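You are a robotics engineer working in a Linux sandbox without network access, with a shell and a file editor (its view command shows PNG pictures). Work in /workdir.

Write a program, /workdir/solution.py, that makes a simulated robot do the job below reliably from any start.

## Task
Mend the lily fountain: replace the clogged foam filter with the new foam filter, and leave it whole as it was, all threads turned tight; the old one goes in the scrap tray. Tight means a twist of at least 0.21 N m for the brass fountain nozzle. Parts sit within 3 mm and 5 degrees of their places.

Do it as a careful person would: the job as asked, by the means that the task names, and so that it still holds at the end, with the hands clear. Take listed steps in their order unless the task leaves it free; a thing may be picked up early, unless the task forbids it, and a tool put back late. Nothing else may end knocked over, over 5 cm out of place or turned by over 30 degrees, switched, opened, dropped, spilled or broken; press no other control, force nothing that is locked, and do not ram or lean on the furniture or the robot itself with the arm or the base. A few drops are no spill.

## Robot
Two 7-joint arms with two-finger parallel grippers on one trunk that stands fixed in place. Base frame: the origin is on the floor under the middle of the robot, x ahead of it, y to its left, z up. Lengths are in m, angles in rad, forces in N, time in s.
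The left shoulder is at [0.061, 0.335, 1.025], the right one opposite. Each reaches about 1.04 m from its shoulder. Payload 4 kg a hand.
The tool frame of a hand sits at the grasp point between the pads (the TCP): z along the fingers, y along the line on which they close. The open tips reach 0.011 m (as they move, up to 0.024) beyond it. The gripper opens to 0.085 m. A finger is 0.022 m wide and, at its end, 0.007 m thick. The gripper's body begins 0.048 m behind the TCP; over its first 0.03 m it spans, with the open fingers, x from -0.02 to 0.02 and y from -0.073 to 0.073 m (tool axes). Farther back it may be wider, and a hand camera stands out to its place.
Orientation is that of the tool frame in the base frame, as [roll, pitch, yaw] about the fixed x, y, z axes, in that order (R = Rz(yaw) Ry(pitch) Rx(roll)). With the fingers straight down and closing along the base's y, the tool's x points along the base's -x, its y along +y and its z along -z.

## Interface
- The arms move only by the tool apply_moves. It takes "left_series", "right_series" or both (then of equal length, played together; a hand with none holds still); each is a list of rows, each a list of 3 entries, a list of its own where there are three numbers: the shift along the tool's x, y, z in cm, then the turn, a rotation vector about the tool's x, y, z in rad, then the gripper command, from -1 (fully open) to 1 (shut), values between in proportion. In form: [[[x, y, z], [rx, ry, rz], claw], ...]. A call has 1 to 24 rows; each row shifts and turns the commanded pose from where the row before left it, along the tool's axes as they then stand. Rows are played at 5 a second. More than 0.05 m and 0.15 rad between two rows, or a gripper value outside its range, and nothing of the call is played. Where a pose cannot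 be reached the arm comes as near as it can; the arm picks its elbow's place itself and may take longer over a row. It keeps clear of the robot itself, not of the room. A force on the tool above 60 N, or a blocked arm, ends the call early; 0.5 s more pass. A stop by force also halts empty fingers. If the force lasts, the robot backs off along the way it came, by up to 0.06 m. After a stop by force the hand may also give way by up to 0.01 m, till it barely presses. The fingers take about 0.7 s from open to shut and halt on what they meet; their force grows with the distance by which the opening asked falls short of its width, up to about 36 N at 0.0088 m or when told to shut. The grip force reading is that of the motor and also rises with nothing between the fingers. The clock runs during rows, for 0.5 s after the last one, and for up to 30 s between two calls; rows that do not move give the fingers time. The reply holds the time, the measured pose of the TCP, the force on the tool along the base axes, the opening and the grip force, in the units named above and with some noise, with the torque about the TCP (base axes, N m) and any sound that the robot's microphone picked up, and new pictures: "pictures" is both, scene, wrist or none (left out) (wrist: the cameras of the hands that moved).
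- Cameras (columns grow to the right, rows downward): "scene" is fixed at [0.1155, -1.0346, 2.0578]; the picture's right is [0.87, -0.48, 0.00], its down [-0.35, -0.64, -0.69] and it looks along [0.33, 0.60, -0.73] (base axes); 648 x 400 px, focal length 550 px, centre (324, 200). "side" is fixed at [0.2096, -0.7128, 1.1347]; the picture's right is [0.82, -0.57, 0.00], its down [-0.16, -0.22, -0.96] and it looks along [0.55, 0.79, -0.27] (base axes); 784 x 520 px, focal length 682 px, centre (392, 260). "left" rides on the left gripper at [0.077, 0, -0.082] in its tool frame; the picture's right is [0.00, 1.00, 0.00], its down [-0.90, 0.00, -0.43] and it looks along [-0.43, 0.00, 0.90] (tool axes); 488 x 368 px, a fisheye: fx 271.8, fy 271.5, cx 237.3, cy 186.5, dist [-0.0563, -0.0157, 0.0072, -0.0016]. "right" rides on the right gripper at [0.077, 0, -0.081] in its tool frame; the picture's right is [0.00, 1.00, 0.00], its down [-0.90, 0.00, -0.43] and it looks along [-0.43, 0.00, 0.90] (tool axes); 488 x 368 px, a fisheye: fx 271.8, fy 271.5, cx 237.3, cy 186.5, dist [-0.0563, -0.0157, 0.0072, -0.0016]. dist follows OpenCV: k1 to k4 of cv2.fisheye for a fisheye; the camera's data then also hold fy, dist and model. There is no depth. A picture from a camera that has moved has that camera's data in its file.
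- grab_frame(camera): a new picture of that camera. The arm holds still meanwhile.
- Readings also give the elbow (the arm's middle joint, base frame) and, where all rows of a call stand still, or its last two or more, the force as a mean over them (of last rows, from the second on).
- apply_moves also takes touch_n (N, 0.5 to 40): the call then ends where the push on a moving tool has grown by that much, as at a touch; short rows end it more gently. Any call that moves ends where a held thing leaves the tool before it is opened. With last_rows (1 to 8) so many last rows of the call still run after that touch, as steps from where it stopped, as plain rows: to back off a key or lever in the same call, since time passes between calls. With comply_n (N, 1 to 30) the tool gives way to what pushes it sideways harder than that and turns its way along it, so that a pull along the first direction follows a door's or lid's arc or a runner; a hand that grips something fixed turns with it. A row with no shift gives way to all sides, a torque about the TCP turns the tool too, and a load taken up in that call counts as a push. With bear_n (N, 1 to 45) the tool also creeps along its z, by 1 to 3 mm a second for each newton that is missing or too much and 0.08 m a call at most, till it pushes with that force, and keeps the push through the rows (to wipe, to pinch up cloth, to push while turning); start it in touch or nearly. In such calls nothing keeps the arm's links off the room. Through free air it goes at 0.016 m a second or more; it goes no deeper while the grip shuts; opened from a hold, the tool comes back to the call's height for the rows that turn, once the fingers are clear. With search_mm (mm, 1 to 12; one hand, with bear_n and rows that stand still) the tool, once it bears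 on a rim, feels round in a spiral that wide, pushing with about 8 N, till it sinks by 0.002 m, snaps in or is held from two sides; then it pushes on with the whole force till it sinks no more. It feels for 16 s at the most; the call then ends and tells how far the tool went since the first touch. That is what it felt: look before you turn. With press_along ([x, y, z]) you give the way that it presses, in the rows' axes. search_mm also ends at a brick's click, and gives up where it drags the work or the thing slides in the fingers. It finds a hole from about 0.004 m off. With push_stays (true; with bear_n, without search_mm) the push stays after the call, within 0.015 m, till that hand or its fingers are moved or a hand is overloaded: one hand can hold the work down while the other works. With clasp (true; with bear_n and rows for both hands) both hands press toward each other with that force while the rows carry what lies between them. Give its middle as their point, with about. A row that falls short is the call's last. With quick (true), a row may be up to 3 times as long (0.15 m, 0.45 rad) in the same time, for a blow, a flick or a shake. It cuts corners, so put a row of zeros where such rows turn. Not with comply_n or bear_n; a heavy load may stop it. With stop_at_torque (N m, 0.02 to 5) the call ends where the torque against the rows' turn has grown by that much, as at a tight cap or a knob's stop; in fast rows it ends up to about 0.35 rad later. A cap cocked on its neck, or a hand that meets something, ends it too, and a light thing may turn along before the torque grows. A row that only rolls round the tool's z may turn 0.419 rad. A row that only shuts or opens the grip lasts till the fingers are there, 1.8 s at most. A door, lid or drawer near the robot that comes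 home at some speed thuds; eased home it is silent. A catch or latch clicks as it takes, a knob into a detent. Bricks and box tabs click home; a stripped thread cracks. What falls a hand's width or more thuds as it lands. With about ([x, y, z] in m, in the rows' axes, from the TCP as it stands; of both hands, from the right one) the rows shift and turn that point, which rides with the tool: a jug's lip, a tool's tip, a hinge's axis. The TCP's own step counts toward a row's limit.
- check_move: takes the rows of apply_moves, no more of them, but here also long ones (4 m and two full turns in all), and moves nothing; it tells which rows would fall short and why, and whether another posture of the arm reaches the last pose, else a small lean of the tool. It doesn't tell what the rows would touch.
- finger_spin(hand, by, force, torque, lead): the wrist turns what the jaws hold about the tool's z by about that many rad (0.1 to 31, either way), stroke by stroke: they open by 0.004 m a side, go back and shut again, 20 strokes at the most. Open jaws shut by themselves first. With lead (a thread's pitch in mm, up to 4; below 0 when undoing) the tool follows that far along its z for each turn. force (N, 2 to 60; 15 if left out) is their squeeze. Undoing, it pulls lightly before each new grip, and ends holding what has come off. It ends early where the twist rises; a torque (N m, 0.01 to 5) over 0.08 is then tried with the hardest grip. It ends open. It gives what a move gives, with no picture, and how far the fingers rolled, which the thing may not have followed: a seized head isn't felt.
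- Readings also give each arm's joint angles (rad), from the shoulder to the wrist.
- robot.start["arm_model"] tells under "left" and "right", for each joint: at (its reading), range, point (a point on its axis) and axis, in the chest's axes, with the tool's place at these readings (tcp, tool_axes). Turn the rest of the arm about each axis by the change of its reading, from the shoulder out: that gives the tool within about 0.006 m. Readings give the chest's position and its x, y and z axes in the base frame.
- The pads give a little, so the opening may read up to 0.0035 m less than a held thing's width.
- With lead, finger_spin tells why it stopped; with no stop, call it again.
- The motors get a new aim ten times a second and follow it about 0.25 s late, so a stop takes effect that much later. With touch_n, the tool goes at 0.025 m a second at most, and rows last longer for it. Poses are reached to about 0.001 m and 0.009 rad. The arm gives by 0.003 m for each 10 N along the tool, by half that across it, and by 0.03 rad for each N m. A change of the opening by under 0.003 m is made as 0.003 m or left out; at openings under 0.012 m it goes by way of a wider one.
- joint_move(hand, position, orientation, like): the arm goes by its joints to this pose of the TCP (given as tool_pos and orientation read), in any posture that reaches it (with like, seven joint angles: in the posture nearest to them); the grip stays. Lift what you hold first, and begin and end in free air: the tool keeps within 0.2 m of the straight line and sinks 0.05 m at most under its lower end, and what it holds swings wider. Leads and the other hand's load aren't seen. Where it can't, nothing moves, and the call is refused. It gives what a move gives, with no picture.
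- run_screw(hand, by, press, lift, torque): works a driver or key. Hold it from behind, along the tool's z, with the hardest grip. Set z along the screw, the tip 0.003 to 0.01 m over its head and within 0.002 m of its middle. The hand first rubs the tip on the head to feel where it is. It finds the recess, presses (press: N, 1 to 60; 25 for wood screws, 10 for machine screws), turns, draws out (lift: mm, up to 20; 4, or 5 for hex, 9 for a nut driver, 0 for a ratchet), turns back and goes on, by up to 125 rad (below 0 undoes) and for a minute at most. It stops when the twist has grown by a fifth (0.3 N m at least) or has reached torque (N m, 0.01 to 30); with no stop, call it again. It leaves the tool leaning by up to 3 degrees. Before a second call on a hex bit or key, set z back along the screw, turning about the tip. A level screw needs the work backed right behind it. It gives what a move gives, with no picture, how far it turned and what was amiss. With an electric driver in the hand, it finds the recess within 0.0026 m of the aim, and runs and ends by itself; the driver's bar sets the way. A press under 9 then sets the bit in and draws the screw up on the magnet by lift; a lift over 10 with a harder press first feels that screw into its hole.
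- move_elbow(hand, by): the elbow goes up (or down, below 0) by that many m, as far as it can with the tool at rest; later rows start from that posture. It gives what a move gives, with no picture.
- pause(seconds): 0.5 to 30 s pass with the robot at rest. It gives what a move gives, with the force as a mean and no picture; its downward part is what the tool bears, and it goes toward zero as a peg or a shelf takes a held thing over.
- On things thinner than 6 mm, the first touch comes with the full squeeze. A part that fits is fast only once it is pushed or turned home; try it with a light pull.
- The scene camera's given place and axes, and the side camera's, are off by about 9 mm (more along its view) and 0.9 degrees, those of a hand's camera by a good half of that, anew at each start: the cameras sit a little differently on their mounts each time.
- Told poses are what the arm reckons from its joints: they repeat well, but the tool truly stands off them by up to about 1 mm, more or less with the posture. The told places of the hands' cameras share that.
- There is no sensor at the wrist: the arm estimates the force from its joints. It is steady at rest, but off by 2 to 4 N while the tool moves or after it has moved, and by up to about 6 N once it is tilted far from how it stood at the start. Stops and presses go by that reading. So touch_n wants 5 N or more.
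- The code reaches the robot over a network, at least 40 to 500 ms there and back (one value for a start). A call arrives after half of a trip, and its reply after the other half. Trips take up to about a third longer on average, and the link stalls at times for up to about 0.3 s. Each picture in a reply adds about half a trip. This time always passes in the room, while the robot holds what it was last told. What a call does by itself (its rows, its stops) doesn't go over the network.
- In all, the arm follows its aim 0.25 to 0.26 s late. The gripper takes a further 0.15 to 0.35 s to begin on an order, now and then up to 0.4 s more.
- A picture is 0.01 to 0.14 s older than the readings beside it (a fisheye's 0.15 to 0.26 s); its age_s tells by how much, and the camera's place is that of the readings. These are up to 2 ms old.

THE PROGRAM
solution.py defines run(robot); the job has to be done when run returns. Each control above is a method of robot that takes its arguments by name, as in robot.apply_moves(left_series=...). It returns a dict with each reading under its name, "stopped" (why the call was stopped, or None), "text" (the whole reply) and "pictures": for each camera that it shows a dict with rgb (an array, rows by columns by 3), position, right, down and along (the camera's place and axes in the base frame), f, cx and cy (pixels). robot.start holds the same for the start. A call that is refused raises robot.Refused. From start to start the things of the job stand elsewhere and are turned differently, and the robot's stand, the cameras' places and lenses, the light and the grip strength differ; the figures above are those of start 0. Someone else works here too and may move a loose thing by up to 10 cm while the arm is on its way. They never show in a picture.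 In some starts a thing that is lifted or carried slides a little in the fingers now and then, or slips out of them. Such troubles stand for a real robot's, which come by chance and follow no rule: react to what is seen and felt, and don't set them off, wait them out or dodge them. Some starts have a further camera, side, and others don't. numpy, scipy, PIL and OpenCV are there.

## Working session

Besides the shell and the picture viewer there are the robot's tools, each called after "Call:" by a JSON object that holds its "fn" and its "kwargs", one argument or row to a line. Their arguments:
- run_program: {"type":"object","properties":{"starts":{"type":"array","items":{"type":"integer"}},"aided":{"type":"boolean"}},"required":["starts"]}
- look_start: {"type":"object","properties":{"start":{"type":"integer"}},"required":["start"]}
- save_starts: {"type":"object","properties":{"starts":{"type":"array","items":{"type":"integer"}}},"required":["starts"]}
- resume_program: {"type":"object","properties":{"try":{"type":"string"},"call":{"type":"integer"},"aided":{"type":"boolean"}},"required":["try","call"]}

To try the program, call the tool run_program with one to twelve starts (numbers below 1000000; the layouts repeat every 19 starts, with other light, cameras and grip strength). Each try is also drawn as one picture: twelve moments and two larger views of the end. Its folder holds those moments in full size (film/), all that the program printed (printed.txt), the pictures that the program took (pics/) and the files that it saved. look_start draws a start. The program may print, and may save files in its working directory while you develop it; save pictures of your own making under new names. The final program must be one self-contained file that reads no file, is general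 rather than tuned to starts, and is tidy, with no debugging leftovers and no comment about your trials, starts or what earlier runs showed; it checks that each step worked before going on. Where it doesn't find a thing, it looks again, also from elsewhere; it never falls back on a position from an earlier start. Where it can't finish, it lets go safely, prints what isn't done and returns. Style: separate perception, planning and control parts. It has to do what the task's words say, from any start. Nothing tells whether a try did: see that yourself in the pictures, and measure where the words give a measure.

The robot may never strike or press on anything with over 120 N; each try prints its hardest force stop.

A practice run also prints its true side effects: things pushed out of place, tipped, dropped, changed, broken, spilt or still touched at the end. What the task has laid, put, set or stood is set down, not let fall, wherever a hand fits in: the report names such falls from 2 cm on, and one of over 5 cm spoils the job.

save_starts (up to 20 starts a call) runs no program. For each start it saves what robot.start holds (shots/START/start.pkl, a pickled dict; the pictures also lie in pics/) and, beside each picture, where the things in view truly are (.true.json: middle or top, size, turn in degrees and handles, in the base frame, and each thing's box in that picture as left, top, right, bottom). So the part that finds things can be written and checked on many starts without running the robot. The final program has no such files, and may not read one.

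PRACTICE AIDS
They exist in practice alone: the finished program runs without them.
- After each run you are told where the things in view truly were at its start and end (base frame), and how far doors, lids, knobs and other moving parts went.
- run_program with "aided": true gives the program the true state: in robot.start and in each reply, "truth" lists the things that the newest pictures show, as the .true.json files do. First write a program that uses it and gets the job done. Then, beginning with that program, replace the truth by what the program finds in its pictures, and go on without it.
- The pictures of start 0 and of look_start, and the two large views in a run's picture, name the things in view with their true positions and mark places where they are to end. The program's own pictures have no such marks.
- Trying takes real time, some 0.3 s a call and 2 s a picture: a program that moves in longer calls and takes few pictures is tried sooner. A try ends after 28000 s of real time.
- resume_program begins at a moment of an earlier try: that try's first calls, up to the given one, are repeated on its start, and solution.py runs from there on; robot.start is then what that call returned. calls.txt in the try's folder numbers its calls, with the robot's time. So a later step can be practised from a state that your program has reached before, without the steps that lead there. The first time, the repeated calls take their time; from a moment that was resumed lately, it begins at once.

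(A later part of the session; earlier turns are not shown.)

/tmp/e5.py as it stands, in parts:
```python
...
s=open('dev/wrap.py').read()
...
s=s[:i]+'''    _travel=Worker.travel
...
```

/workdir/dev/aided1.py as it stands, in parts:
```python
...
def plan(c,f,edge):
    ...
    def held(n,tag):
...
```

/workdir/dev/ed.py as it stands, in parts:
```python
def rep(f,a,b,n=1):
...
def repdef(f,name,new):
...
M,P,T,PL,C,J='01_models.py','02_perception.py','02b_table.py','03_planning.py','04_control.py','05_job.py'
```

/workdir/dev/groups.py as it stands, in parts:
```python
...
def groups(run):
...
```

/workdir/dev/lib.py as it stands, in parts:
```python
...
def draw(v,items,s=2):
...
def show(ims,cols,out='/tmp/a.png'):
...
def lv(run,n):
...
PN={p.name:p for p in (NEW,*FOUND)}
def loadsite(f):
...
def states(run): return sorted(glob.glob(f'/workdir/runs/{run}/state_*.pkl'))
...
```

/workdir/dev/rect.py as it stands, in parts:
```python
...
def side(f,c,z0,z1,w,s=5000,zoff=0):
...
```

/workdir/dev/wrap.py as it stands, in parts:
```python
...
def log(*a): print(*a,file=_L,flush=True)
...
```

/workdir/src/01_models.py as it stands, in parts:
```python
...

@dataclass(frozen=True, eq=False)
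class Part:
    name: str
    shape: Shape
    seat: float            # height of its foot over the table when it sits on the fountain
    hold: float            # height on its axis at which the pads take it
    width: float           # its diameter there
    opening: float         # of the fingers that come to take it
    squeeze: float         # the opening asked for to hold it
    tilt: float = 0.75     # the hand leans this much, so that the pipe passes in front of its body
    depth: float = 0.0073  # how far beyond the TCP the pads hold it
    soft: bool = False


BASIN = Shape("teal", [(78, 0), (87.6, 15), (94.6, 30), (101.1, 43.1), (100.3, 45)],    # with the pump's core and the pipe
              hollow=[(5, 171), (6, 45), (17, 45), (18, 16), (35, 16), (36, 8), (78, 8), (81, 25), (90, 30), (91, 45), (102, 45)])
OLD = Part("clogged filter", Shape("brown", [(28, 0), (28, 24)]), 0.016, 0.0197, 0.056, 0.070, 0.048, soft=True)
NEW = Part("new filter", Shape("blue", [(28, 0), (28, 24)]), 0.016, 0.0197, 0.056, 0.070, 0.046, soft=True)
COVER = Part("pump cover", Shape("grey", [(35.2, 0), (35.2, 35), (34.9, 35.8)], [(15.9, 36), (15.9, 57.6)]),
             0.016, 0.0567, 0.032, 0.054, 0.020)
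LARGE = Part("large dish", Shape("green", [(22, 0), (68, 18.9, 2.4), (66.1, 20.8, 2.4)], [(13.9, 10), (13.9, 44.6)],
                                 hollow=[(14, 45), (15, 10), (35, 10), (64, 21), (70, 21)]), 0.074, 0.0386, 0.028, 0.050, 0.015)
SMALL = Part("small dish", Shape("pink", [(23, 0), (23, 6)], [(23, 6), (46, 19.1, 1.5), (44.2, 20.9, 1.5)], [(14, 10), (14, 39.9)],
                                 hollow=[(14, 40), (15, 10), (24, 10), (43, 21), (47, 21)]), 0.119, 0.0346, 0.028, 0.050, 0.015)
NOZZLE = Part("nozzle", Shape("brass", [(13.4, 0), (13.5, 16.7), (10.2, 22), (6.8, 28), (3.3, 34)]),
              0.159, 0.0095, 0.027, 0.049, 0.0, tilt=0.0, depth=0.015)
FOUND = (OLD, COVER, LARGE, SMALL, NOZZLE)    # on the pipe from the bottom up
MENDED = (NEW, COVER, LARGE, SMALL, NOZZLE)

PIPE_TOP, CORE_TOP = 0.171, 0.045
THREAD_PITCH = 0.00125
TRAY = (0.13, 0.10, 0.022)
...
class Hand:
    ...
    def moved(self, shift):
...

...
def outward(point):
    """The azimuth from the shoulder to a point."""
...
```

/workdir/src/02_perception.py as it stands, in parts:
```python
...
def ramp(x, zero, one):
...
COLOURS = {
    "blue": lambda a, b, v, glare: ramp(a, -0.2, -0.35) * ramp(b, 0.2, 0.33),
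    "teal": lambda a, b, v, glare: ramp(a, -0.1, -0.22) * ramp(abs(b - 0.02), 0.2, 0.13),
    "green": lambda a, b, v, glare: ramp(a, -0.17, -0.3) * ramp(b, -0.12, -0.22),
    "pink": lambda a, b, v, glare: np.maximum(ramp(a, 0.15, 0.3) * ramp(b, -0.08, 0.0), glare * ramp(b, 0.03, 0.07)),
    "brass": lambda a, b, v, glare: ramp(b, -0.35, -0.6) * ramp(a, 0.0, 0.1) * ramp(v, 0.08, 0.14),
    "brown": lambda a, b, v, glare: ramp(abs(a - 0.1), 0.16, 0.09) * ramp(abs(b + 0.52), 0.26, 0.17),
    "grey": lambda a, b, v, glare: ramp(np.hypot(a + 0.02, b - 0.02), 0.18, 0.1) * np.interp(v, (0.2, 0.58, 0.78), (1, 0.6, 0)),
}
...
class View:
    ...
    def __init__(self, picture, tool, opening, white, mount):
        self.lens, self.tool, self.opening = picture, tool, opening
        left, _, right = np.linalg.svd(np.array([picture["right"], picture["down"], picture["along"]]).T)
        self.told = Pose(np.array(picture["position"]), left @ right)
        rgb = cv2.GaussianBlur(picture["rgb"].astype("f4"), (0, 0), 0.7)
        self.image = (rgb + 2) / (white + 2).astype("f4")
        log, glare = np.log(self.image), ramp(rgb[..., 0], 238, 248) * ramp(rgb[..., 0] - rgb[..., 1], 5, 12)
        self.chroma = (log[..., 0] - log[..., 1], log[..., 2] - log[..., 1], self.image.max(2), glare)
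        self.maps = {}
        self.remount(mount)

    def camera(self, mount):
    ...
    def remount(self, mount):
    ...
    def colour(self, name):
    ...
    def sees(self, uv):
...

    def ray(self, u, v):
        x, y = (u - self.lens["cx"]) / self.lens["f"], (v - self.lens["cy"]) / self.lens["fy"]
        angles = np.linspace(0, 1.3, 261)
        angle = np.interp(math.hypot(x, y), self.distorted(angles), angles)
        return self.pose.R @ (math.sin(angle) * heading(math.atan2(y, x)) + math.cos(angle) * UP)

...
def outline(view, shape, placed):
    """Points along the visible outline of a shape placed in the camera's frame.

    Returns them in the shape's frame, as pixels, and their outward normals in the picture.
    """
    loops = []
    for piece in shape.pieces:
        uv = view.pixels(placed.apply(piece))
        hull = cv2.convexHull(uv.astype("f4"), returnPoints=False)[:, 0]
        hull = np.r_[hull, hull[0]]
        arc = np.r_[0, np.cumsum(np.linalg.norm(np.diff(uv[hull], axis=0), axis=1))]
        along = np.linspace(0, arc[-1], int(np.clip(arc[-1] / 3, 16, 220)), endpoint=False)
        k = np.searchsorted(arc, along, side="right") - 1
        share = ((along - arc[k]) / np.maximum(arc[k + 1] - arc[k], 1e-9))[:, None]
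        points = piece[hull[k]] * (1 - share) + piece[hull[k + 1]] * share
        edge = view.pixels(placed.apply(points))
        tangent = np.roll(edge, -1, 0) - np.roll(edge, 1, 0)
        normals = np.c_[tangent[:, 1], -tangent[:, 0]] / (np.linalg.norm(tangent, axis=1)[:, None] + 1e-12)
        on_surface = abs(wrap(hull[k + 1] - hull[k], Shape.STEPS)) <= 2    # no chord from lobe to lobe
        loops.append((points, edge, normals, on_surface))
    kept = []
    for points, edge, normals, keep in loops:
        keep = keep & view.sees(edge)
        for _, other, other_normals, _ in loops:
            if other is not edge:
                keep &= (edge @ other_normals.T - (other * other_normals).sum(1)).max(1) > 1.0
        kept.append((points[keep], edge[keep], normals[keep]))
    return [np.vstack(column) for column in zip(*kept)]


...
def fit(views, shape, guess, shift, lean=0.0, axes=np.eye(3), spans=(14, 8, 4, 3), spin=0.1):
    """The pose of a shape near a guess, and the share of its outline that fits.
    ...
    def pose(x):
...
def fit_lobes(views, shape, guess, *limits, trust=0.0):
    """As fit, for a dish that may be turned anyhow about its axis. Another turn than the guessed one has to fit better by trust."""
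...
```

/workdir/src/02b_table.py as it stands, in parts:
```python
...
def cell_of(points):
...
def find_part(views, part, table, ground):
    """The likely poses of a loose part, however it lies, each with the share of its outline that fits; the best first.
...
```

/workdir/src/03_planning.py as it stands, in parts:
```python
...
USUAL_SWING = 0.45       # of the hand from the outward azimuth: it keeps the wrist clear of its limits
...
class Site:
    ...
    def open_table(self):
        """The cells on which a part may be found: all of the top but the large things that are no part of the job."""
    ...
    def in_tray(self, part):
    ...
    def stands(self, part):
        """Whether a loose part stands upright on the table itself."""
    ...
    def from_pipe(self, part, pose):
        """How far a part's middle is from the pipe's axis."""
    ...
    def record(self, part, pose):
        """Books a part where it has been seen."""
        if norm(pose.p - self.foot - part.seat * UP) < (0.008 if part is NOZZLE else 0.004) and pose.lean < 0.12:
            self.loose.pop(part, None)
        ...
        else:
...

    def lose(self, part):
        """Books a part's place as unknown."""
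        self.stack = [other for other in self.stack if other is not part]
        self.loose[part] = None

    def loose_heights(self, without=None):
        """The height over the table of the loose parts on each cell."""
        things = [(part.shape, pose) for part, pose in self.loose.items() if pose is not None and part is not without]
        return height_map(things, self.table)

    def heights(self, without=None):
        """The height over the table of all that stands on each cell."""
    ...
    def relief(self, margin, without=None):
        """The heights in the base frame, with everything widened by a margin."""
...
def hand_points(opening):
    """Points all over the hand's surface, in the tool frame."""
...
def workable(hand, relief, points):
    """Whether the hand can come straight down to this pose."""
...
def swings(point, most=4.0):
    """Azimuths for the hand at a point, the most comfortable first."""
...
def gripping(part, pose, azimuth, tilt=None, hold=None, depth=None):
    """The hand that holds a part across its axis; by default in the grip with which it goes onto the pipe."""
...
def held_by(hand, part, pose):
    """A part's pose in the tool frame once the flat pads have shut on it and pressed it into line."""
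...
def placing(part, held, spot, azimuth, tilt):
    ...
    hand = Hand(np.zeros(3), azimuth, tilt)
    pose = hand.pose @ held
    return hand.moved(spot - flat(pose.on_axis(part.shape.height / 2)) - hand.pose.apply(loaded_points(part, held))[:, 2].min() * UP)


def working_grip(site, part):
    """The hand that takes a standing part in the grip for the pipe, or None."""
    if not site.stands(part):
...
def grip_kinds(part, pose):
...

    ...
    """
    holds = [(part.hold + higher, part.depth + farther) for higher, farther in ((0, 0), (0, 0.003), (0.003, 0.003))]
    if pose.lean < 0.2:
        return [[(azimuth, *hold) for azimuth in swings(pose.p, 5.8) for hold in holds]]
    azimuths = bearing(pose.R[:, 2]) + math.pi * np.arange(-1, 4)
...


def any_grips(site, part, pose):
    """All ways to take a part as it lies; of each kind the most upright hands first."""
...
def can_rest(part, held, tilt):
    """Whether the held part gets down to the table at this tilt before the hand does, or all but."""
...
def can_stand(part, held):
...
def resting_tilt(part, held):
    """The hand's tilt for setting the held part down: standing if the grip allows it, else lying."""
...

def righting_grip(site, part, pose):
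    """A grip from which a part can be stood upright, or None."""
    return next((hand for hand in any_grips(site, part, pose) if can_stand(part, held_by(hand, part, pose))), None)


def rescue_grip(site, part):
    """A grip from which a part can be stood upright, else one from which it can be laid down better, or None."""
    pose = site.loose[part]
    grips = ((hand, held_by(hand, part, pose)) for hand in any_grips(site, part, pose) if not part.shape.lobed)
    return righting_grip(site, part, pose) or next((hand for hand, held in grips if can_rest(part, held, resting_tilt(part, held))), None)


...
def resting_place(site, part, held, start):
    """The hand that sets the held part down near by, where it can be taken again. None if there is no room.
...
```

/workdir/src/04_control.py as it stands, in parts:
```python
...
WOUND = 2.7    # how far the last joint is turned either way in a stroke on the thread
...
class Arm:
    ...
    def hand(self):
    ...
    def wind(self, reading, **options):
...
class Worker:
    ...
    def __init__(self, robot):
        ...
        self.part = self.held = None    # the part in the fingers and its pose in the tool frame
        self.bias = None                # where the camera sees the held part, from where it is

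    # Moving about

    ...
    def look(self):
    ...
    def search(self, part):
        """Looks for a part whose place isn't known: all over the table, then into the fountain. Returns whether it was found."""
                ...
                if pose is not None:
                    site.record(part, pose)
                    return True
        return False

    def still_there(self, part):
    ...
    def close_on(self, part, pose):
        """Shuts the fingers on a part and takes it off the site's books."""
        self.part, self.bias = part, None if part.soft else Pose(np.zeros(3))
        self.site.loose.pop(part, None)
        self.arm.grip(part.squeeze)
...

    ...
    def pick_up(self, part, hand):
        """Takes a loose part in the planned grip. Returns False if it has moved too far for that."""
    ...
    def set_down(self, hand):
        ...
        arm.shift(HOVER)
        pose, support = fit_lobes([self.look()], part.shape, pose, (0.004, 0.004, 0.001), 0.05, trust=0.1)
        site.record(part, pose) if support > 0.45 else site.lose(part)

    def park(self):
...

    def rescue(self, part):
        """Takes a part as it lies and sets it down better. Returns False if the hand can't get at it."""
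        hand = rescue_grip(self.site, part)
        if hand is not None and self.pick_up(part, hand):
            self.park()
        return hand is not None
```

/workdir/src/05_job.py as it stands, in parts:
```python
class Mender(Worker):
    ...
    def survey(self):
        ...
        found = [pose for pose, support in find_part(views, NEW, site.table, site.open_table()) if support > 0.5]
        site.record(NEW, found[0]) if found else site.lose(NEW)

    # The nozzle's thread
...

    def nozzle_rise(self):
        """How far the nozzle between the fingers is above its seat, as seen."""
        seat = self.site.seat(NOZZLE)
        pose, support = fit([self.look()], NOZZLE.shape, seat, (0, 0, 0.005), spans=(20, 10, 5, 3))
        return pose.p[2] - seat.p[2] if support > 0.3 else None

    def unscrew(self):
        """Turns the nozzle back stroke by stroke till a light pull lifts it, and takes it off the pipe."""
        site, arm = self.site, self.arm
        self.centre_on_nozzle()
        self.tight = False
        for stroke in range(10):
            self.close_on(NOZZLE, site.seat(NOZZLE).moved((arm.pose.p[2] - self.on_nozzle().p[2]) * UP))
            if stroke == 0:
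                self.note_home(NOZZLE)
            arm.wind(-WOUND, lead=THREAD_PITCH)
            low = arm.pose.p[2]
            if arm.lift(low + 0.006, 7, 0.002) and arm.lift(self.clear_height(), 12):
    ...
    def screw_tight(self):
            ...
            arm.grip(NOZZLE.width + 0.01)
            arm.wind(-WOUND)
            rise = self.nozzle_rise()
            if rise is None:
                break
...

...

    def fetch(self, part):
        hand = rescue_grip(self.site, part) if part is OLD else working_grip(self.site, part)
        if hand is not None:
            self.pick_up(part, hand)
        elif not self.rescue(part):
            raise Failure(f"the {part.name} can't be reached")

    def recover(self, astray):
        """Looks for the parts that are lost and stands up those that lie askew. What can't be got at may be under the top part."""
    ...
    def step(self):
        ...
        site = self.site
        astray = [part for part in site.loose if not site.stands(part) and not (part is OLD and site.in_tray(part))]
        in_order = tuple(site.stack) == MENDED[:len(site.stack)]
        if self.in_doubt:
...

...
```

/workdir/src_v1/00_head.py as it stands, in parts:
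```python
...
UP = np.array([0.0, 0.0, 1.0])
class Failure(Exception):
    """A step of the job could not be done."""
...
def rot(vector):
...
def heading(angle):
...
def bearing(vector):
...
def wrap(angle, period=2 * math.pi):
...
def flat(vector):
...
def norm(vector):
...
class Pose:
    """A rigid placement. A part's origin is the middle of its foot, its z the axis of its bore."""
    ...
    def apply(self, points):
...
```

```bash
cd /workdir; export OMP_NUM_THREADS=1; python3 - <<'E'
exec(open('dev/ed.py').read())
rep(P,'''        self.maps = {}
        self.remount(mount)''','''        self.maps = {}
        self.covered = None    # may tell which points are behind other things
        self.remount(mount)''')
rep(P,'''        keep = keep & view.sees(edge)
''','''        keep = keep & view.sees(edge)
        if view.covered:
            keep &= ~view.covered((view.pose @ placed).apply(points))
''')
E
cat > dev/still.py <<'E'
exec(open('dev/lib.py').read())
import re,os
G0=COLOURS['grey']; G1=lambda a,b,v,g: ramp(np.hypot(a + 0.02, b - 0.02)-0.012/v, 0.16, 0.08) * np.interp(v, (0.2, 0.58, 0.78), (1, 0.6, 0))
def behind(relief,eye):
    def f(points):
        rays=points[:,None]+np.linspace(0.05,0.9,18)[:,None]*(eye-points)[:,None]
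        return (rays[...,2]<relief[cell_of(rays)]).any(1)
    return f
def job(run):
    st=last=None; out=[]; k=0
    for l in open(f'runs/{run}/log.txt'):
        if l.startswith('   snap'): last=int(l.split()[1])
        m=re.search(r'STEP call (\d+)',l)
        if m: st=int(m.group(1)); k=0
        m=re.match(r'  =still_there (\w+ ?\w*) (True|False)',l)
        if m and st:
            part=PN[m.group(1).strip()]; s=loadsite(f'runs/{run}/state_{st:03d}.pkl'); k+=1
            if not s.stands(part) or (run=='019_start304' and 213<st<439): continue
            r=[]
            for occ,g in ((0,G0),(1,G0),(1,G1)):
                COLOURS['grey']=g; v=lv(run,last)
                if occ: v.covered=behind(s.heights(part)+s.table,v.pose.p)
                p,u=fit_lobes([v],part.shape,s.loose[part],(0.01,0.01,0),0,trust=0.15); r+= [u,norm(p.p-s.loose[part].p)*1000]
            out.append((part.name,k,run,last,*r))
    return out
if __name__=='__main__':
    from multiprocessing import Pool
    runs=[r for r in sorted(os.listdir('runs')) if r[:3] in sys.argv[1:] and os.path.exists(f'runs/{r}/log.txt')]
    with Pool(2) as P_: R=sum(P_.map(job,runs),[])
    for name in PN:
        for k in (1,2):
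            o=sorted([r for r in R if r[0]==name and r[1]==k],key=lambda r:r[4])
            if o: print(name,k,len(o),'med %.2f'%np.median([r[4] for r in o]),'|',' | '.join('%s/%d %.2f %.2f %.2f d%.1f'%(r[2][9:],r[3],r[4],r[6],r[8],r[9]) for r in o[:4]))
E
time python3 dev/still.py 015 019
```

```text
new filter 1 29 med 1.00 | 301/36 0.04 0.04 0.04 d11.6 | 311/36 0.99 0.99 0.99 d1.2 | 101/36 1.00 1.00 1.00 d1.5 | 103/36 1.00 1.00 1.00 d0.6
new filter 2 28 med 0.98 | 302/37 0.51 0.51 0.51 d4.0 | 103/37 0.58 0.58 0.58 d3.3 | 303/37 0.61 0.61 0.61 d0.7 | 109/37 0.62 0.62 0.62 d3.8
pump cover 1 24 med 0.78 | 304/113 0.48 0.48 0.50 d0.8 | 304/41 0.52 0.52 0.55 d0.6 | 310/57 0.53 0.53 0.57 d1.8 | 113/41 0.65 0.65 0.65 d0.5
pump cover 2 24 med 0.56 | 304/42 0.42 0.66 0.72 d0.7 | 113/42 0.45 0.66 0.68 d0.7 | 304/114 0.46 0.71 0.75 d0.3 | 310/58 0.47 0.47 0.52 d0.6
large dish 1 23 med 1.00 | 113/46 0.97 0.97 0.97 d0.3 | 305/46 0.98 0.98 0.98 d0.3 | 306/46 0.99 0.99 0.99 d0.2 | 300/46 0.99 0.99 0.99 d0.2
large dish 2 23 med 0.95 | 111/63 0.12 0.12 0.12 d39.9 | 311/47 0.84 0.84 0.84 d0.6 | 302/47 0.87 0.87 0.87 d0.3 | 306/47 0.88 0.88 0.88 d0.6
small dish 1 22 med 0.98 | 109/51 0.93 0.93 0.93 d0.1 | 311/51 0.93 0.93 0.93 d0.6 | 307/51 0.94 0.94 0.94 d0.5 | 305/51 0.95 0.95 0.95 d0.4
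small dish 2 22 med 0.84 | 306/52 0.69 0.91 0.91 d0.9 | 104/62 0.78 0.78 0.78 d4.0 | 103/62 0.80 0.80 0.80 d0.2 | 304/124 0.81 0.81 0.81 d0.8
nozzle 1 21 med 0.90 | 101/56 0.80 0.80 0.80 d0.7 | 96/56 0.84 0.84 0.84 d0.7 | 108/56 0.86 0.86 0.86 d0.7 | 301/78 0.87 0.87 0.87 d0.9
nozzle 2 21 med 0.88 | 300/57 0.75 0.75 0.75 d1.0 | 301/79 0.75 0.75 0.75 d0.9 | 109/57 0.84 0.84 0.84 d0.8 | 113/57 0.84 0.84 0.84 d0.8
real	0m24.997s
user	0m43.954s
sys	0m1.480s
```

```bash
cd /workdir; export OMP_NUM_THREADS=1; cat > /tmp/v.py <<'E'
exec(open('dev/still.py').read().split('def job')[0])
def stfor(run,n):
    for l in open(f'runs/{run}/log.txt'):
        m=re.search(r'STEP call (\d+)',l)
        if m: st=int(m.group(1))
        if l.startswith(f'   snap {n} '): return loadsite(f'runs/{run}/state_{st:03d}.pkl')
COLOURS['grey']=G1; ims=[]
for run,n,part in (('019_start302',37,NEW),('015_start103',37,NEW),('019_start310',57,COVER),('019_start310',58,COVER),('019_start304',113,COVER),('015_start104',62,SMALL)):
    s=stfor(run,n); v=lv(run,n); v.covered=behind(s.heights(part)+s.table,v.pose.p); p,u=fit_lobes([v],part.shape,s.loose[part],(0.01,0.01,0),0); print(u,(p.p-s.loose[part].p)*1000)
    im=draw(v,[(part.shape,p)],2)[60:620,200:760]; ims.append(im); ims.append(np.dstack([cv2.resize((v.colour(part.shape.colour)*255).astype('u1'),None,fx=2,fy=2)[60:620,200:760]]*3))
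show([cv2.resize(i,None,fx=0.7,fy=0.7,interpolation=cv2.INTER_AREA) for i in ims],4)
E
python3 /tmp/v.py
```

```text
0.5086206896551724 [-0.9 -3.9  0. ]
0.5811965811965812 [-3.1 -1.1  0. ]
0.5703703703703704 [1.5 1.  0. ]
0.5168539325842697 [0.4 0.5 0. ]
0.5 [0.8 0.3 0. ]
0.8017241379310345 [-4.   0.6  0. ]
```

View /tmp/a.png

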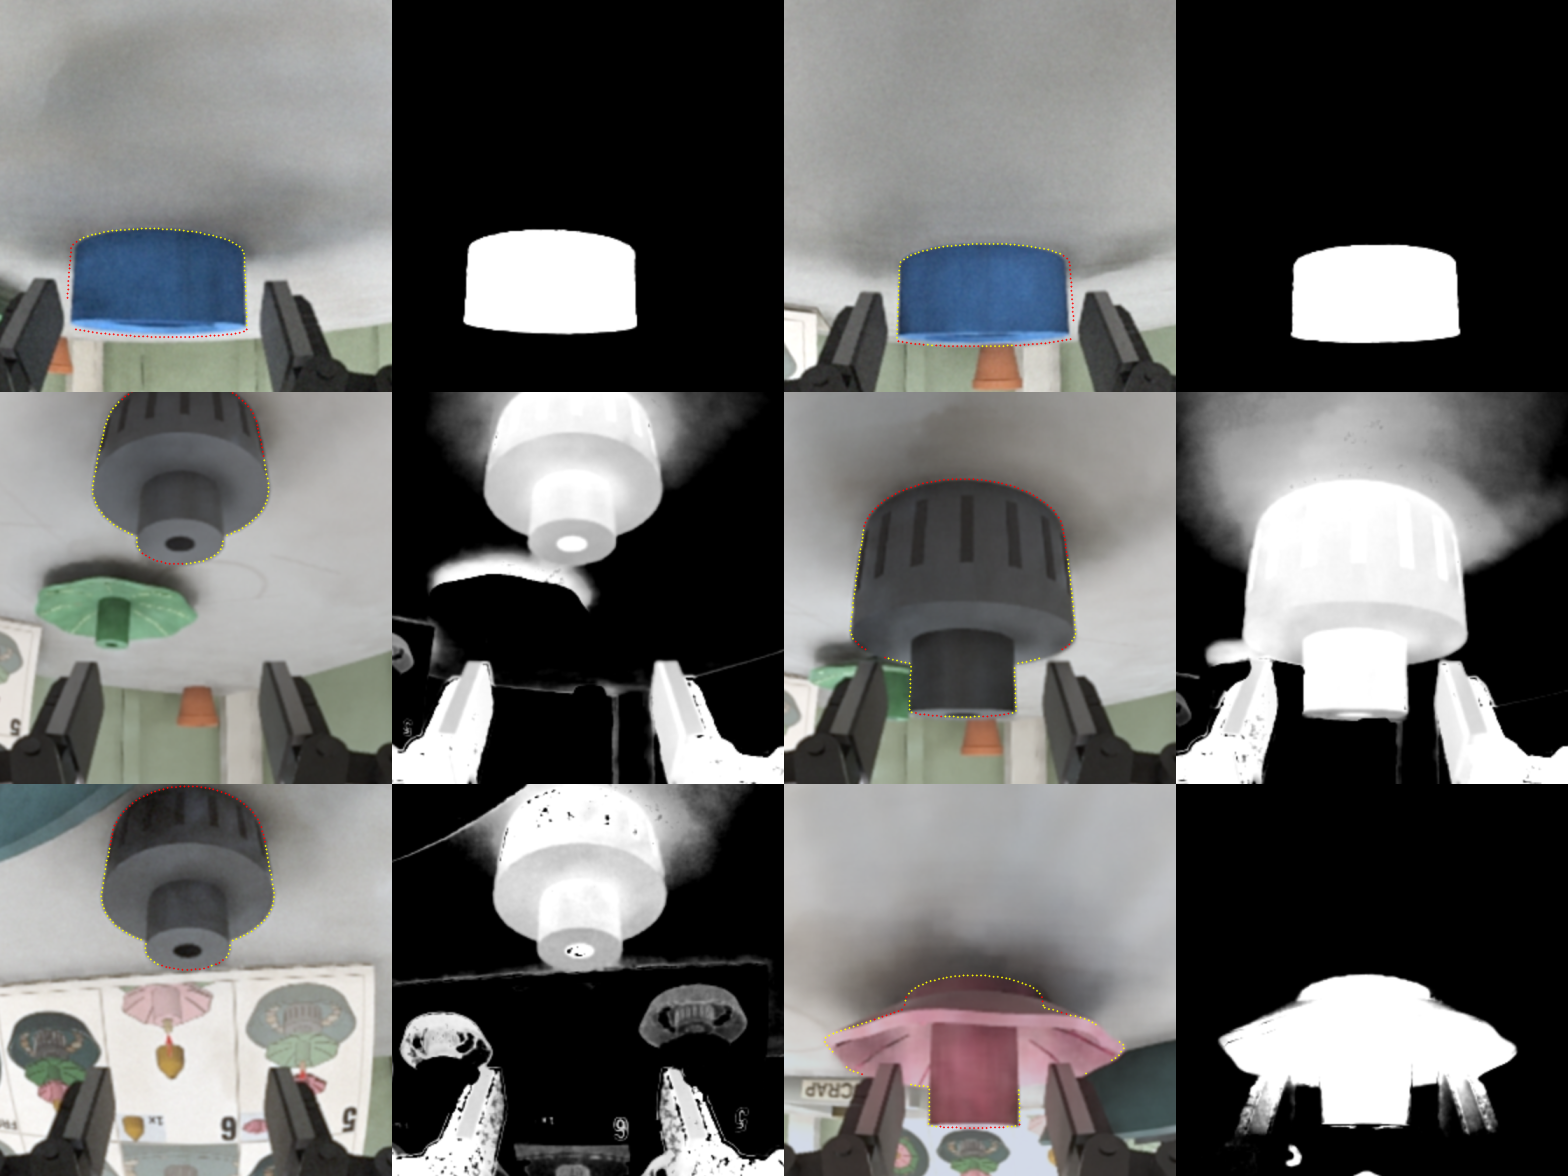

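```bash
cd /workdir; export OMP_NUM_THREADS=1; python3 - <<'E'
exec(open('dev/ed.py').read())
rep(P,'''        self.covered = None    # may tell which points are behind other things
''','''        self.relief = None    # where given, the heights of things that may stand in the line of sight
''')
rep(P,'''        keep = keep & view.sees(edge)
        if view.covered:
            keep &= ~view.covered((view.pose @ placed).apply(points))
''','''        keep = keep & view.sees(edge)
        if view.relief is not None:
            keep &= ~view.blocked((view.pose @ placed).apply(points))
''')
rep(P,'''    def ray(self, u, v):''','''    def blocked(self, points):
        """Which of these points are behind the relief."""
        lines = points[:, None] + np.linspace(0.05, 0.9, 18)[:, None] * (self.pose.p - points)[:, None]
        return (lines[..., 2] < self.relief[cell_of(lines)]).any(1)

    def ray(self, u, v):''')
rep(P,'''ramp(np.hypot(a + 0.02, b - 0.02), 0.18, 0.1) * np.interp(v, (0.2, 0.58, 0.78), (1, 0.6, 0)),''','''(ramp(np.hypot(a + 0.02, b - 0.02) - 0.012 / v, 0.16, 0.08)
                                    * np.interp(v, (0.2, 0.58, 0.78), (1, 0.6, 0))),''')
repdef(C,'still_there','''
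    def refit(self, part, pose, shift, lean):
        """Fits a part anew from where the hand is. Returns its pose, or None if it isn't seen near the given one."""
        view = self.look()
        view.relief = self.site.relief(0.0, part)
        pose, support = fit_lobes([view], part.shape, pose, shift, lean, trust=0.12)
        return pose if support > 0.35 else None

    def still_there(self, part):
        """Looks at a loose part once more. One that has just been inspected may be hard to see from here, and is trusted."""
        site = self.site
        limits = ((0.01, 0.01, 0.0005), 0) if site.stands(part) else ((0.004, 0.004, 0.0005), (0.03, 0.03, 0.1))
        pose = self.refit(part, site.loose[part], *limits)
        if pose is not None:
            site.record(part, pose)
        elif part is not self.inspected:
            site.lose(part)
        return site.loose.get(part) is not None
''')
rep(C,'''        pose, support = fit_lobes([self.look()], part.shape, pose, (0.004, 0.004, 0.001), 0.05, trust=0.1)
        site.record(part, pose) if support > 0.45 else site.lose(part)
''','''        site.record(part, self.refit(part, pose, (0.004, 0.004, 0.001), 0.05))
''')
rep(C,'''                    site.record(part, pose)
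                    return True
''','''                    site.record(part, pose)
                    self.inspected = part
                    return True
''')
rep(C,'''        self.bias = None                # where the camera sees the held part, from where it is
''','''        self.bias = None                # where the camera sees the held part, from where it is
        self.inspected = None           # the part that has been seen from all round since the last grip
''')
rep(C,'''        self.part, self.bias = part, None if part.soft else Pose(np.zeros(3))
''','''        self.part, self.inspected = part, None
        self.bias = None if part.soft else Pose(np.zeros(3))
''')
rep(PL,'''        """Books a part where it has been seen."""
        if norm(''','''        """Books a part where it has been seen; as lost, if it hasn't."""
        if pose is None:
            self.lose(part)
        elif norm(''')
rep(J,'''        site.record(NEW, found[0]) if found else site.lose(NEW)
''','''        site.record(NEW, found[0] if found else None)
''')
repdef(J,'nozzle_rise','''
    def nozzle_rise(self):
        """Looks at the nozzle between the open fingers from two sides, which winds the wrist back, and centres on it.

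        Returns how far it is above its seat, or None if it isn't there.
        """
        site, views = self.site, []
        for reading in (0.4, -WOUND):
            self.arm.wind(reading)
            views.append(self.look())
        seat = site.seat(NOZZLE)
        pose, support = fit(views, NOZZLE.shape, seat, (0.002, 0.002, 0.005), spans=(20, 10, 5, 3))
        if support < 0.3:
            return None
        site.foot = site.foot + flat(pose.p - seat.p)
        return pose.p[2] - seat.p[2]
''')
rep(J,'''            arm.wind(-WOUND)
            rise = self.nozzle_rise()
            if rise is None:''','''            rise = self.nozzle_rise()
            if rise is None:''')
E
grep -n 'def disc' -A3 src/02b_table.py
cat > /tmp/v.py <<'E'
exec(open('dev/lib.py').read())
import os,re
for run in sorted(os.listdir('runs')):
    if run[:3] not in('015','019'): continue
    n=[int(f.split('snap_')[1][:3]) for f in sorted(glob.glob(f'runs/{run}/snap*nozzle_rise*'))]
    if len(n)<2: continue
    s=loadsite(states(run)[-1]); seat=s.seat(NOZZLE)
    p,u=fit([lv(run,k) for k in n[-2:]],NOZZLE.shape,seat,(0.002,0.002,0.005),spans=(20,10,5,3)); print(run[9:],'%.2f'%u,(p.p-seat.p)*1000,end=' | ')
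E
python3 /tmp/v.py; echo; sed -i 's/^            for occ,g in .*/            for zs,g in ((0,G0),(0.0005,G0),(0.001,G0)):/; s/if occ: v.covered=.*/v.relief=s.relief(0.0,part)/; s/(0.01,0.01,0),0,trust=0.15); r+= \[u,norm(p.p-s.loose\[part\].p)\*1000\]/(0.01,0.01,zs),0,trust=0.12); r+= [u,norm(flat(p.p-s.loose[part].p))*1000]/' dev/still.py; sed -i "s/'%s\/%d %.2f %.2f %.2f d%.1f'%(r\[2\]\[9:\],r\[3\],r\[4\],r\[6\],r\[8\],r\[9\])/'%s\/%d %.2f %.2f d%.1f %.1f'%(r[2][9:],r[3],r[4],r[6],r[5],r[7])/" dev/still.py; python3 dev/still.py 015 019; python3 dev/cov.py old
```

```text
19:def disc(radius):
20-    size = 2 * round(radius / CELL) + 1
21-    return cv2.getStructuringElement(cv2.MORPH_ELLIPSE, (size, size))
22-
101 0.60 [0.4 0.  0.6] | 103 0.73 [ 0.1 -0.  -0.1] | 108 0.67 [ 0.4 -0.2  0.4] | 109 0.65 [-0.   0.1 -0.1] | 110 0.69 [0.1 0.  0.5] | 113 0.66 [ 0.5 -0.1  0.4] | 96 0.69 [ 0.1  0.  -0. ] | 97 0.66 [-0.2  0.   0.3] | 99 0.63 [ 0.2 -0.1 -0. ] | 300 0.65 [-0.1 -0.1 -0. ] | 301 0.66 [-0.2 -0.1 -0.1] | 302 0.62 [ 0.1  0.2 -0.2] | 303 0.59 [ 0.2 -0.1  0.4] | 304 0.72 [-1.7  0.5 -0. ] | 305 0.63 [ 0.2 -0.5  0.3] | 306 0.75 [-0.4 -0.2  0.4] | 307 0.73 [-0.1 -0.5  0.4] | 308 0.67 [ 0.1 -0.1  0.1] | 309 0.59 [-0.3  0.   0. ] | 310 0.61 [ 0.  -0.1 -0.1] | 311 0.69 [ 0.3 -0.2  0.3] | 
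new filter 1 29 med 1.00 | 301/36 0.04 0.03 d11.6 12.0 | 311/36 0.99 0.99 d1.2 0.9 | 101/36 1.00 1.00 d1.5 1.2 | 103/36 1.00 1.00 d0.6 0.5
new filter 2 28 med 0.98 | 302/37 0.51 0.99 d4.0 1.0 | 103/37 0.58 0.97 d3.3 0.7 | 303/37 0.61 1.00 d0.7 1.8 | 109/37 0.62 0.99 d3.8 1.3
pump cover 1 24 med 0.79 | 304/113 0.50 0.51 d0.8 0.4 | 304/41 0.55 0.59 d0.6 0.3 | 310/57 0.57 0.57 d1.8 0.8 | 113/41 0.65 0.65 d0.5 0.5
pump cover 2 24 med 0.66 | 108/42 0.50 0.53 d0.2 0.4 | 306/42 0.52 0.51 d0.4 0.3 | 310/58 0.52 0.58 d0.6 0.6 | 110/42 0.54 0.73 d0.8 0.1
large dish 1 23 med 1.00 | 113/46 0.97 0.97 d0.3 0.3 | 305/46 0.98 0.99 d0.3 0.3 | 306/46 0.99 0.99 d0.2 0.1 | 300/46 0.99 0.99 d0.2 0.1
large dish 2 23 med 0.95 | 111/63 0.12 0.35 d39.9 52.4 | 311/47 0.84 0.99 d0.6 0.4 | 302/47 0.87 0.87 d0.3 0.3 | 306/47 0.88 0.89 d0.6 0.0
small dish 1 22 med 0.98 | 109/51 0.93 0.93 d0.1 0.2 | 311/51 0.93 0.98 d0.6 0.2 | 307/51 0.94 0.94 d0.5 0.3 | 305/51 0.95 0.95 d0.4 0.3
small dish 2 22 med 0.85 | 104/62 0.78 0.78 d4.0 4.3 | 103/62 0.80 0.76 d0.2 0.2 | 304/124 0.81 0.80 d0.8 0.5 | 109/52 0.82 0.83 d0.3 0.6
nozzle 1 21 med 0.90 | 101/56 0.80 0.84 d0.7 0.7 | 96/56 0.84 0.86 d0.7 0.7 | 108/56 0.86 0.86 d0.7 0.7 | 301/78 0.87 0.87 d0.9 0.9
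nozzle 2 21 med 0.88 | 300/57 0.75 0.79 d1.0 0.8 | 301/79 0.75 0.76 d0.9 0.9 | 109/57 0.84 0.83 d0.8 0.9 | 113/57 0.84 0.87 d0.8 0.7
start13 1 sear  3.1  77/ 61 0.52
start13 2 insp  1.4  61/ 61 0.60
start13 4 sear  4.1   8/ 61 0.22
start13 5 insp  1.5  61/ 61 0.64
start13 6 sear 20.4  58/125 0.72
start13 7 insp 21.3  54/125 0.59
start13 9 insp 19.1  58/125 0.55
start14 1 sear  2.0  93/ 93 0.67
start14 2 insp  0.7  93/ 93 0.65
start14 4 sear  0.9  93/ 93 0.66
start14 5 insp  0.9  93/ 93 0.72
start14 7 sear  2.1 113/114 0.48
start14 9 sear  6.3  78/114 0.27
start14 12 sear  0.9 114/114 0.54
```

```bash
cd /workdir; export OMP_NUM_THREADS=1; python3 - <<'E'
exec(open('dev/ed.py').read())
rep(M,'''@dataclass(frozen=True, eq=False)
class Part:
    name: str''','''@dataclass(frozen=True, eq=False)
class Part:
    """A part and the way it is held. Held in another way, it still equals itself."""
    name: str''')
rep(M,'''    soft: bool = False

''','''    soft: bool = False

    def __eq__(self, other):
        return isinstance(other, Part) and self.name == other.name

    def __hash__(self):
        return hash(self.name)

''')
rep(M,'''MENDED = (NEW, COVER, LARGE, SMALL, NOZZLE)
''','''MENDED = (NEW, COVER, LARGE, SMALL, NOZZLE)
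WAYS = {part: [part] for part in (NEW, *FOUND)}    # to hold each part, the usual one first
WAYS[COVER].append(replace(COVER, hold=0.018, width=0.070, opening=0.085, squeeze=0.063))    # by its drum
''')
rep(PL,'pose is not None and part is not without]','pose is not None and part != without]')
rep(PL,'if other is not part]','if other != part]')
rep(C,'elif part is not self.inspected:','elif part != self.inspected:')
rep(PL,'    if pose.lean < 0.2:\n        return [[','    if abs(pose.R[2, 2]) > 0.98:\n        return [[')
repdef(PL,'righting_grip','''
def righting_grip(site, part, pose):
    """A grip from which a part can be stood upright, or None."""
    return next((hand for hand in any_grips(site, part, pose) if can_stand(part, held_by(hand, part, pose))), None)


def laying_grip(site, part, pose):
    """A grip from which a part can be laid down better, or None. A dish doesn't stay on its side."""
    grips = ((hand, held_by(hand, part, pose)) for hand in any_grips(site, part, pose) if not part.shape.lobed)
    return next((hand for hand, held in grips if can_rest(part, held, resting_tilt(part, held))), None)
''')
repdef(PL,'rescue_grip','''
def rescue_grip(site, part):
    """The best way to hold a part as it lies and the hand that does so, or None."""
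    grips = ((way, plan(site, way, site.loose[part])) for plan in (righting_grip, laying_grip) for way in WAYS[part])
    return next((grip for grip in grips if grip[1] is not None), None)
''')
rep(PL,'''        pose = hand.pose @ held
        if upright:
            again = any(workable(gripping(part, pose, a), relief, hand_points(part.opening)) for a in swings(spot, 1.0))
        else:
            again = abs(wrap(bearing(-pose.R[:, 2]) - outward(spot) - USUAL_SWING)) < 0.3 and righting_grip(site, part, pose)
''','''        pose, usual = hand.pose @ held, WAYS[part][0]
        if upright:
            again = any(workable(gripping(usual, pose, a), relief, hand_points(usual.opening)) for a in swings(spot, 1.0))
        else:
            again = abs(wrap(bearing(-pose.R[:, 2]) - outward(spot) - USUAL_SWING)) < 0.3 and righting_grip(site, usual, pose)
''')
repdef(C,'rescue','''
    def rescue(self, part):
        """Takes a part as it lies and sets it down better. Returns False if the hand can't get at it."""
        grip = rescue_grip(self.site, part)
        if grip and self.pick_up(*grip):
            self.park()
        return grip is not None
''')
repdef(J,'fetch','''
    def fetch(self, part):
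        grip = rescue_grip(self.site, part) if part is OLD else working_grip(self.site, part)
        if grip:
            self.pick_up(*grip)
        elif not self.rescue(part):
            raise Failure(f"the {part.name} can't be reached")
''')
rep(J,'''        astray = [part for part in site.loose if not site.stands(part) and not (part is OLD and site.in_tray(part))]
''','''        astray = [part for part in WAYS if part in site.loose and not site.stands(part) and not (part is OLD and site.in_tray(part))]
''')
E
grep -n 'working_grip' src/*.py dev/plan.py
```

```text
src/03_planning.py:247:def working_grip(site, part):
src/03_planning.py:336:        later.append(working_grip(site, NEW))
src/05_job.py:274:        grip = rescue_grip(self.site, part) if part is OLD else working_grip(self.site, part)
dev/plan.py:31:        g=working_grip(s,part)
```

```bash
cd /workdir; export OMP_NUM_THREADS=1; python3 - <<'E'
exec(open('dev/ed.py').read())
repdef(PL,'rescue_grip','''
def rescue_grip(site, part):
    """The best way to hold a part as it lies, and the hand that does so; that is None if there is no way."""
    grips = ((way, plan(site, way, site.loose[part])) for plan in (righting_grip, laying_grip) for way in WAYS[part])
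    return next(((way, hand) for way, hand in grips if hand is not None), (part, None))
''')
repdef(C,'rescue','''
    def rescue(self, part):
        """Takes a part as it lies and sets it down better. Returns False if the hand can't get at it."""
        way, hand = rescue_grip(self.site, part)
        if hand is not None and self.pick_up(way, hand):
            self.park()
        return hand is not None
''')
repdef(J,'fetch','''
    def fetch(self, part):
        hand = rescue_grip(self.site, part)[1] if part is OLD else working_grip(self.site, part)
        if hand is not None:
            self.pick_up(part, hand)
        elif not self.rescue(part):
            raise Failure(f"the {part.name} can't be reached")
''')
E
cat > /tmp/v.py <<'E'
exec(open('dev/groups.py').read().split("if __name__")[0])
def tell(s,part):
    t=time.time(); p=s.loose[part]; way,h=rescue_grip(s,part)
    if h is None: print(part.name,'none',time.time()-t); return
    held=held_by(h,way,p); print(part.name,way.width,'az-along %.2f tilt %.2f'%(wrap(h.azimuth-bearing(p.R[:,2])),h.tilt),'stand',can_stand(way,held),'rest tilt %.2f'%resting_tilt(way,held),'%.1fs'%(time.time()-t),end=' ')
    del s.loose[part]; r=resting_place(s,way,held,h.moved(0.015*UP)); print(r and (r.p*1000,round(r.tilt,2)),'%.1fs'%(time.time()-t))
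for run,gi in (('018_start13',2),('018_start13',7),('018_start13',13),('018_start14',2),('018_start14',12)):
    kind,ids,st=groups(run)[gi]; s=loadsite(f'runs/{run}/state_{st:03d}.pkl'); views=[lv(run,n) for n in ids]
    s.loose[COVER]=find_part(views,COVER,s.table,s.open_table())[0][0]; s.stack=[p for p in s.stack if p is not COVER]; print(run,'%.2f %.3f'%(s.loose[COVER].lean,s.from_pipe(COVER,s.loose[COVER])),end=' '); tell(s,COVER)
for lean,z in ((math.pi/2,0.0352),(math.pi,0.0576),(2.2,0.05)):
  for az in (0,1,2,3,4,5):
    s=loadsite('runs/018_start14/state_139.pkl'); R=rot(lean*heading(az)); p=Pose(np.array([0.55,0.42,0.74]),R); p=p.moved((0.74-p.apply(COVER.shape.points)[:,2].min())*UP); s.loose[COVER]=p; print(round(lean,1),az,end=' '); tell(s,COVER)
E
python3 /tmp/v.py
```

```text
018_start13 1.07 0.015 pump cover 0.032 az-along 0.00 tilt -0.13 stand True rest tilt 0.94 0.0s (array([615.8, 515.9, 800.9]), 0.94) 0.4s
018_start13 0.95 0.042 pump cover 0.07 az-along 0.40 tilt 0.26 stand False rest tilt -0.40 0.4s (array([487.6,  37.6, 781.8]), -0.4) 0.8s
018_start13 0.96 0.042 pump cover 0.07 az-along 0.40 tilt 0.26 stand False rest tilt -0.39 0.4s (array([487.7,  37.6, 781.9]), -0.39) 0.8s
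018_start14 1.62 0.047 pump cover 0.07 az-along 0.00 tilt 0.13 stand False rest tilt 0.18 0.3s (array([708.8, 468.2, 781.9]), 0.18) 0.8s
018_start14 1.99 0.041 pump cover 0.07 az-along 0.00 tilt 0.13 stand False rest tilt 0.55 0.4s (array([491.3, 509.2, 780.9]), 0.55) 1.2s
1.6 0 pump cover 0.032 az-along -3.14 tilt 0.00 stand False rest tilt 0.00 0.3s (array([693.1, 372.6, 785. ]), 0.0) 0.7s
1.6 1 pump cover 0.07 az-along 2.94 tilt 0.65 stand True rest tilt -0.92 0.3s (array([717.5, 385.2, 761.9]), -0.92) 0.7s
1.6 2 pump cover 0.032 az-along 0.00 tilt 0.00 stand False rest tilt 0.00 0.3s (array([694.4, 389. , 785. ]), 0.0) 0.6s
1.6 3 pump cover 0.032 az-along 0.00 tilt -0.65 stand True rest tilt 0.92 0.0s (array([554.5, 533.9, 802.4]), 0.92) 0.4s
1.6 4 pump cover 0.032 az-along 0.00 tilt -0.65 stand True rest tilt 0.92 0.1s (array([477.2, 494.9, 800.6]), 0.92) 0.4s
1.6 5 pump cover 0.07 az-along -2.94 tilt 0.65 stand True rest tilt -0.92 0.3s (array([480. , 505.8, 761.9]), -0.92) 0.7s
3.1 0 pump cover 0.07 az-along -2.84 tilt -0.65 stand False rest tilt 0.92 0.9s None 3.0s
3.1 1 pump cover 0.07 az-along 2.44 tilt -0.65 stand False rest tilt 0.92 0.9s None 3.1s
3.1 2 pump cover 0.07 az-along 1.44 tilt -0.65 stand False rest tilt 0.92 0.9s None 3.1s
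3.1 3 pump cover 0.07 az-along 0.44 tilt -0.65 stand False rest tilt 0.92 0.9s None 3.1s
3.1 4 pump cover 0.07 az-along -0.56 tilt -0.65 stand False rest tilt 0.92 0.9s None 3.2s
3.1 5 pump cover 0.07 az-along -1.56 tilt -0.65 stand False rest tilt 0.92 0.9s None 3.2s
2.2 0 pump cover none 0.43613743782043457
2.2 1 pump cover 0.07 az-along -3.14 tilt 0.00 stand False rest tilt -0.63 0.4s (array([490.2, 511.1, 780.6]), -0.63) 1.0s
2.2 2 pump cover none 0.4144108295440674
2.2 3 pump cover 0.07 az-along 0.00 tilt 0.00 stand False rest tilt 0.63 0.4s (array([489. , 512.1, 780.6]), 0.63) 1.2s
2.2 4 pump cover 0.07 az-along 0.00 tilt 0.00 stand False rest tilt 0.63 0.5s (array([489. , 512.1, 780.6]), 0.63) 1.4s
2.2 5 pump cover 0.07 az-along -3.14 tilt 0.00 stand False rest tilt -0.63 0.5s (array([490.2, 511.1, 780.6]), -0.63) 1.1s
```

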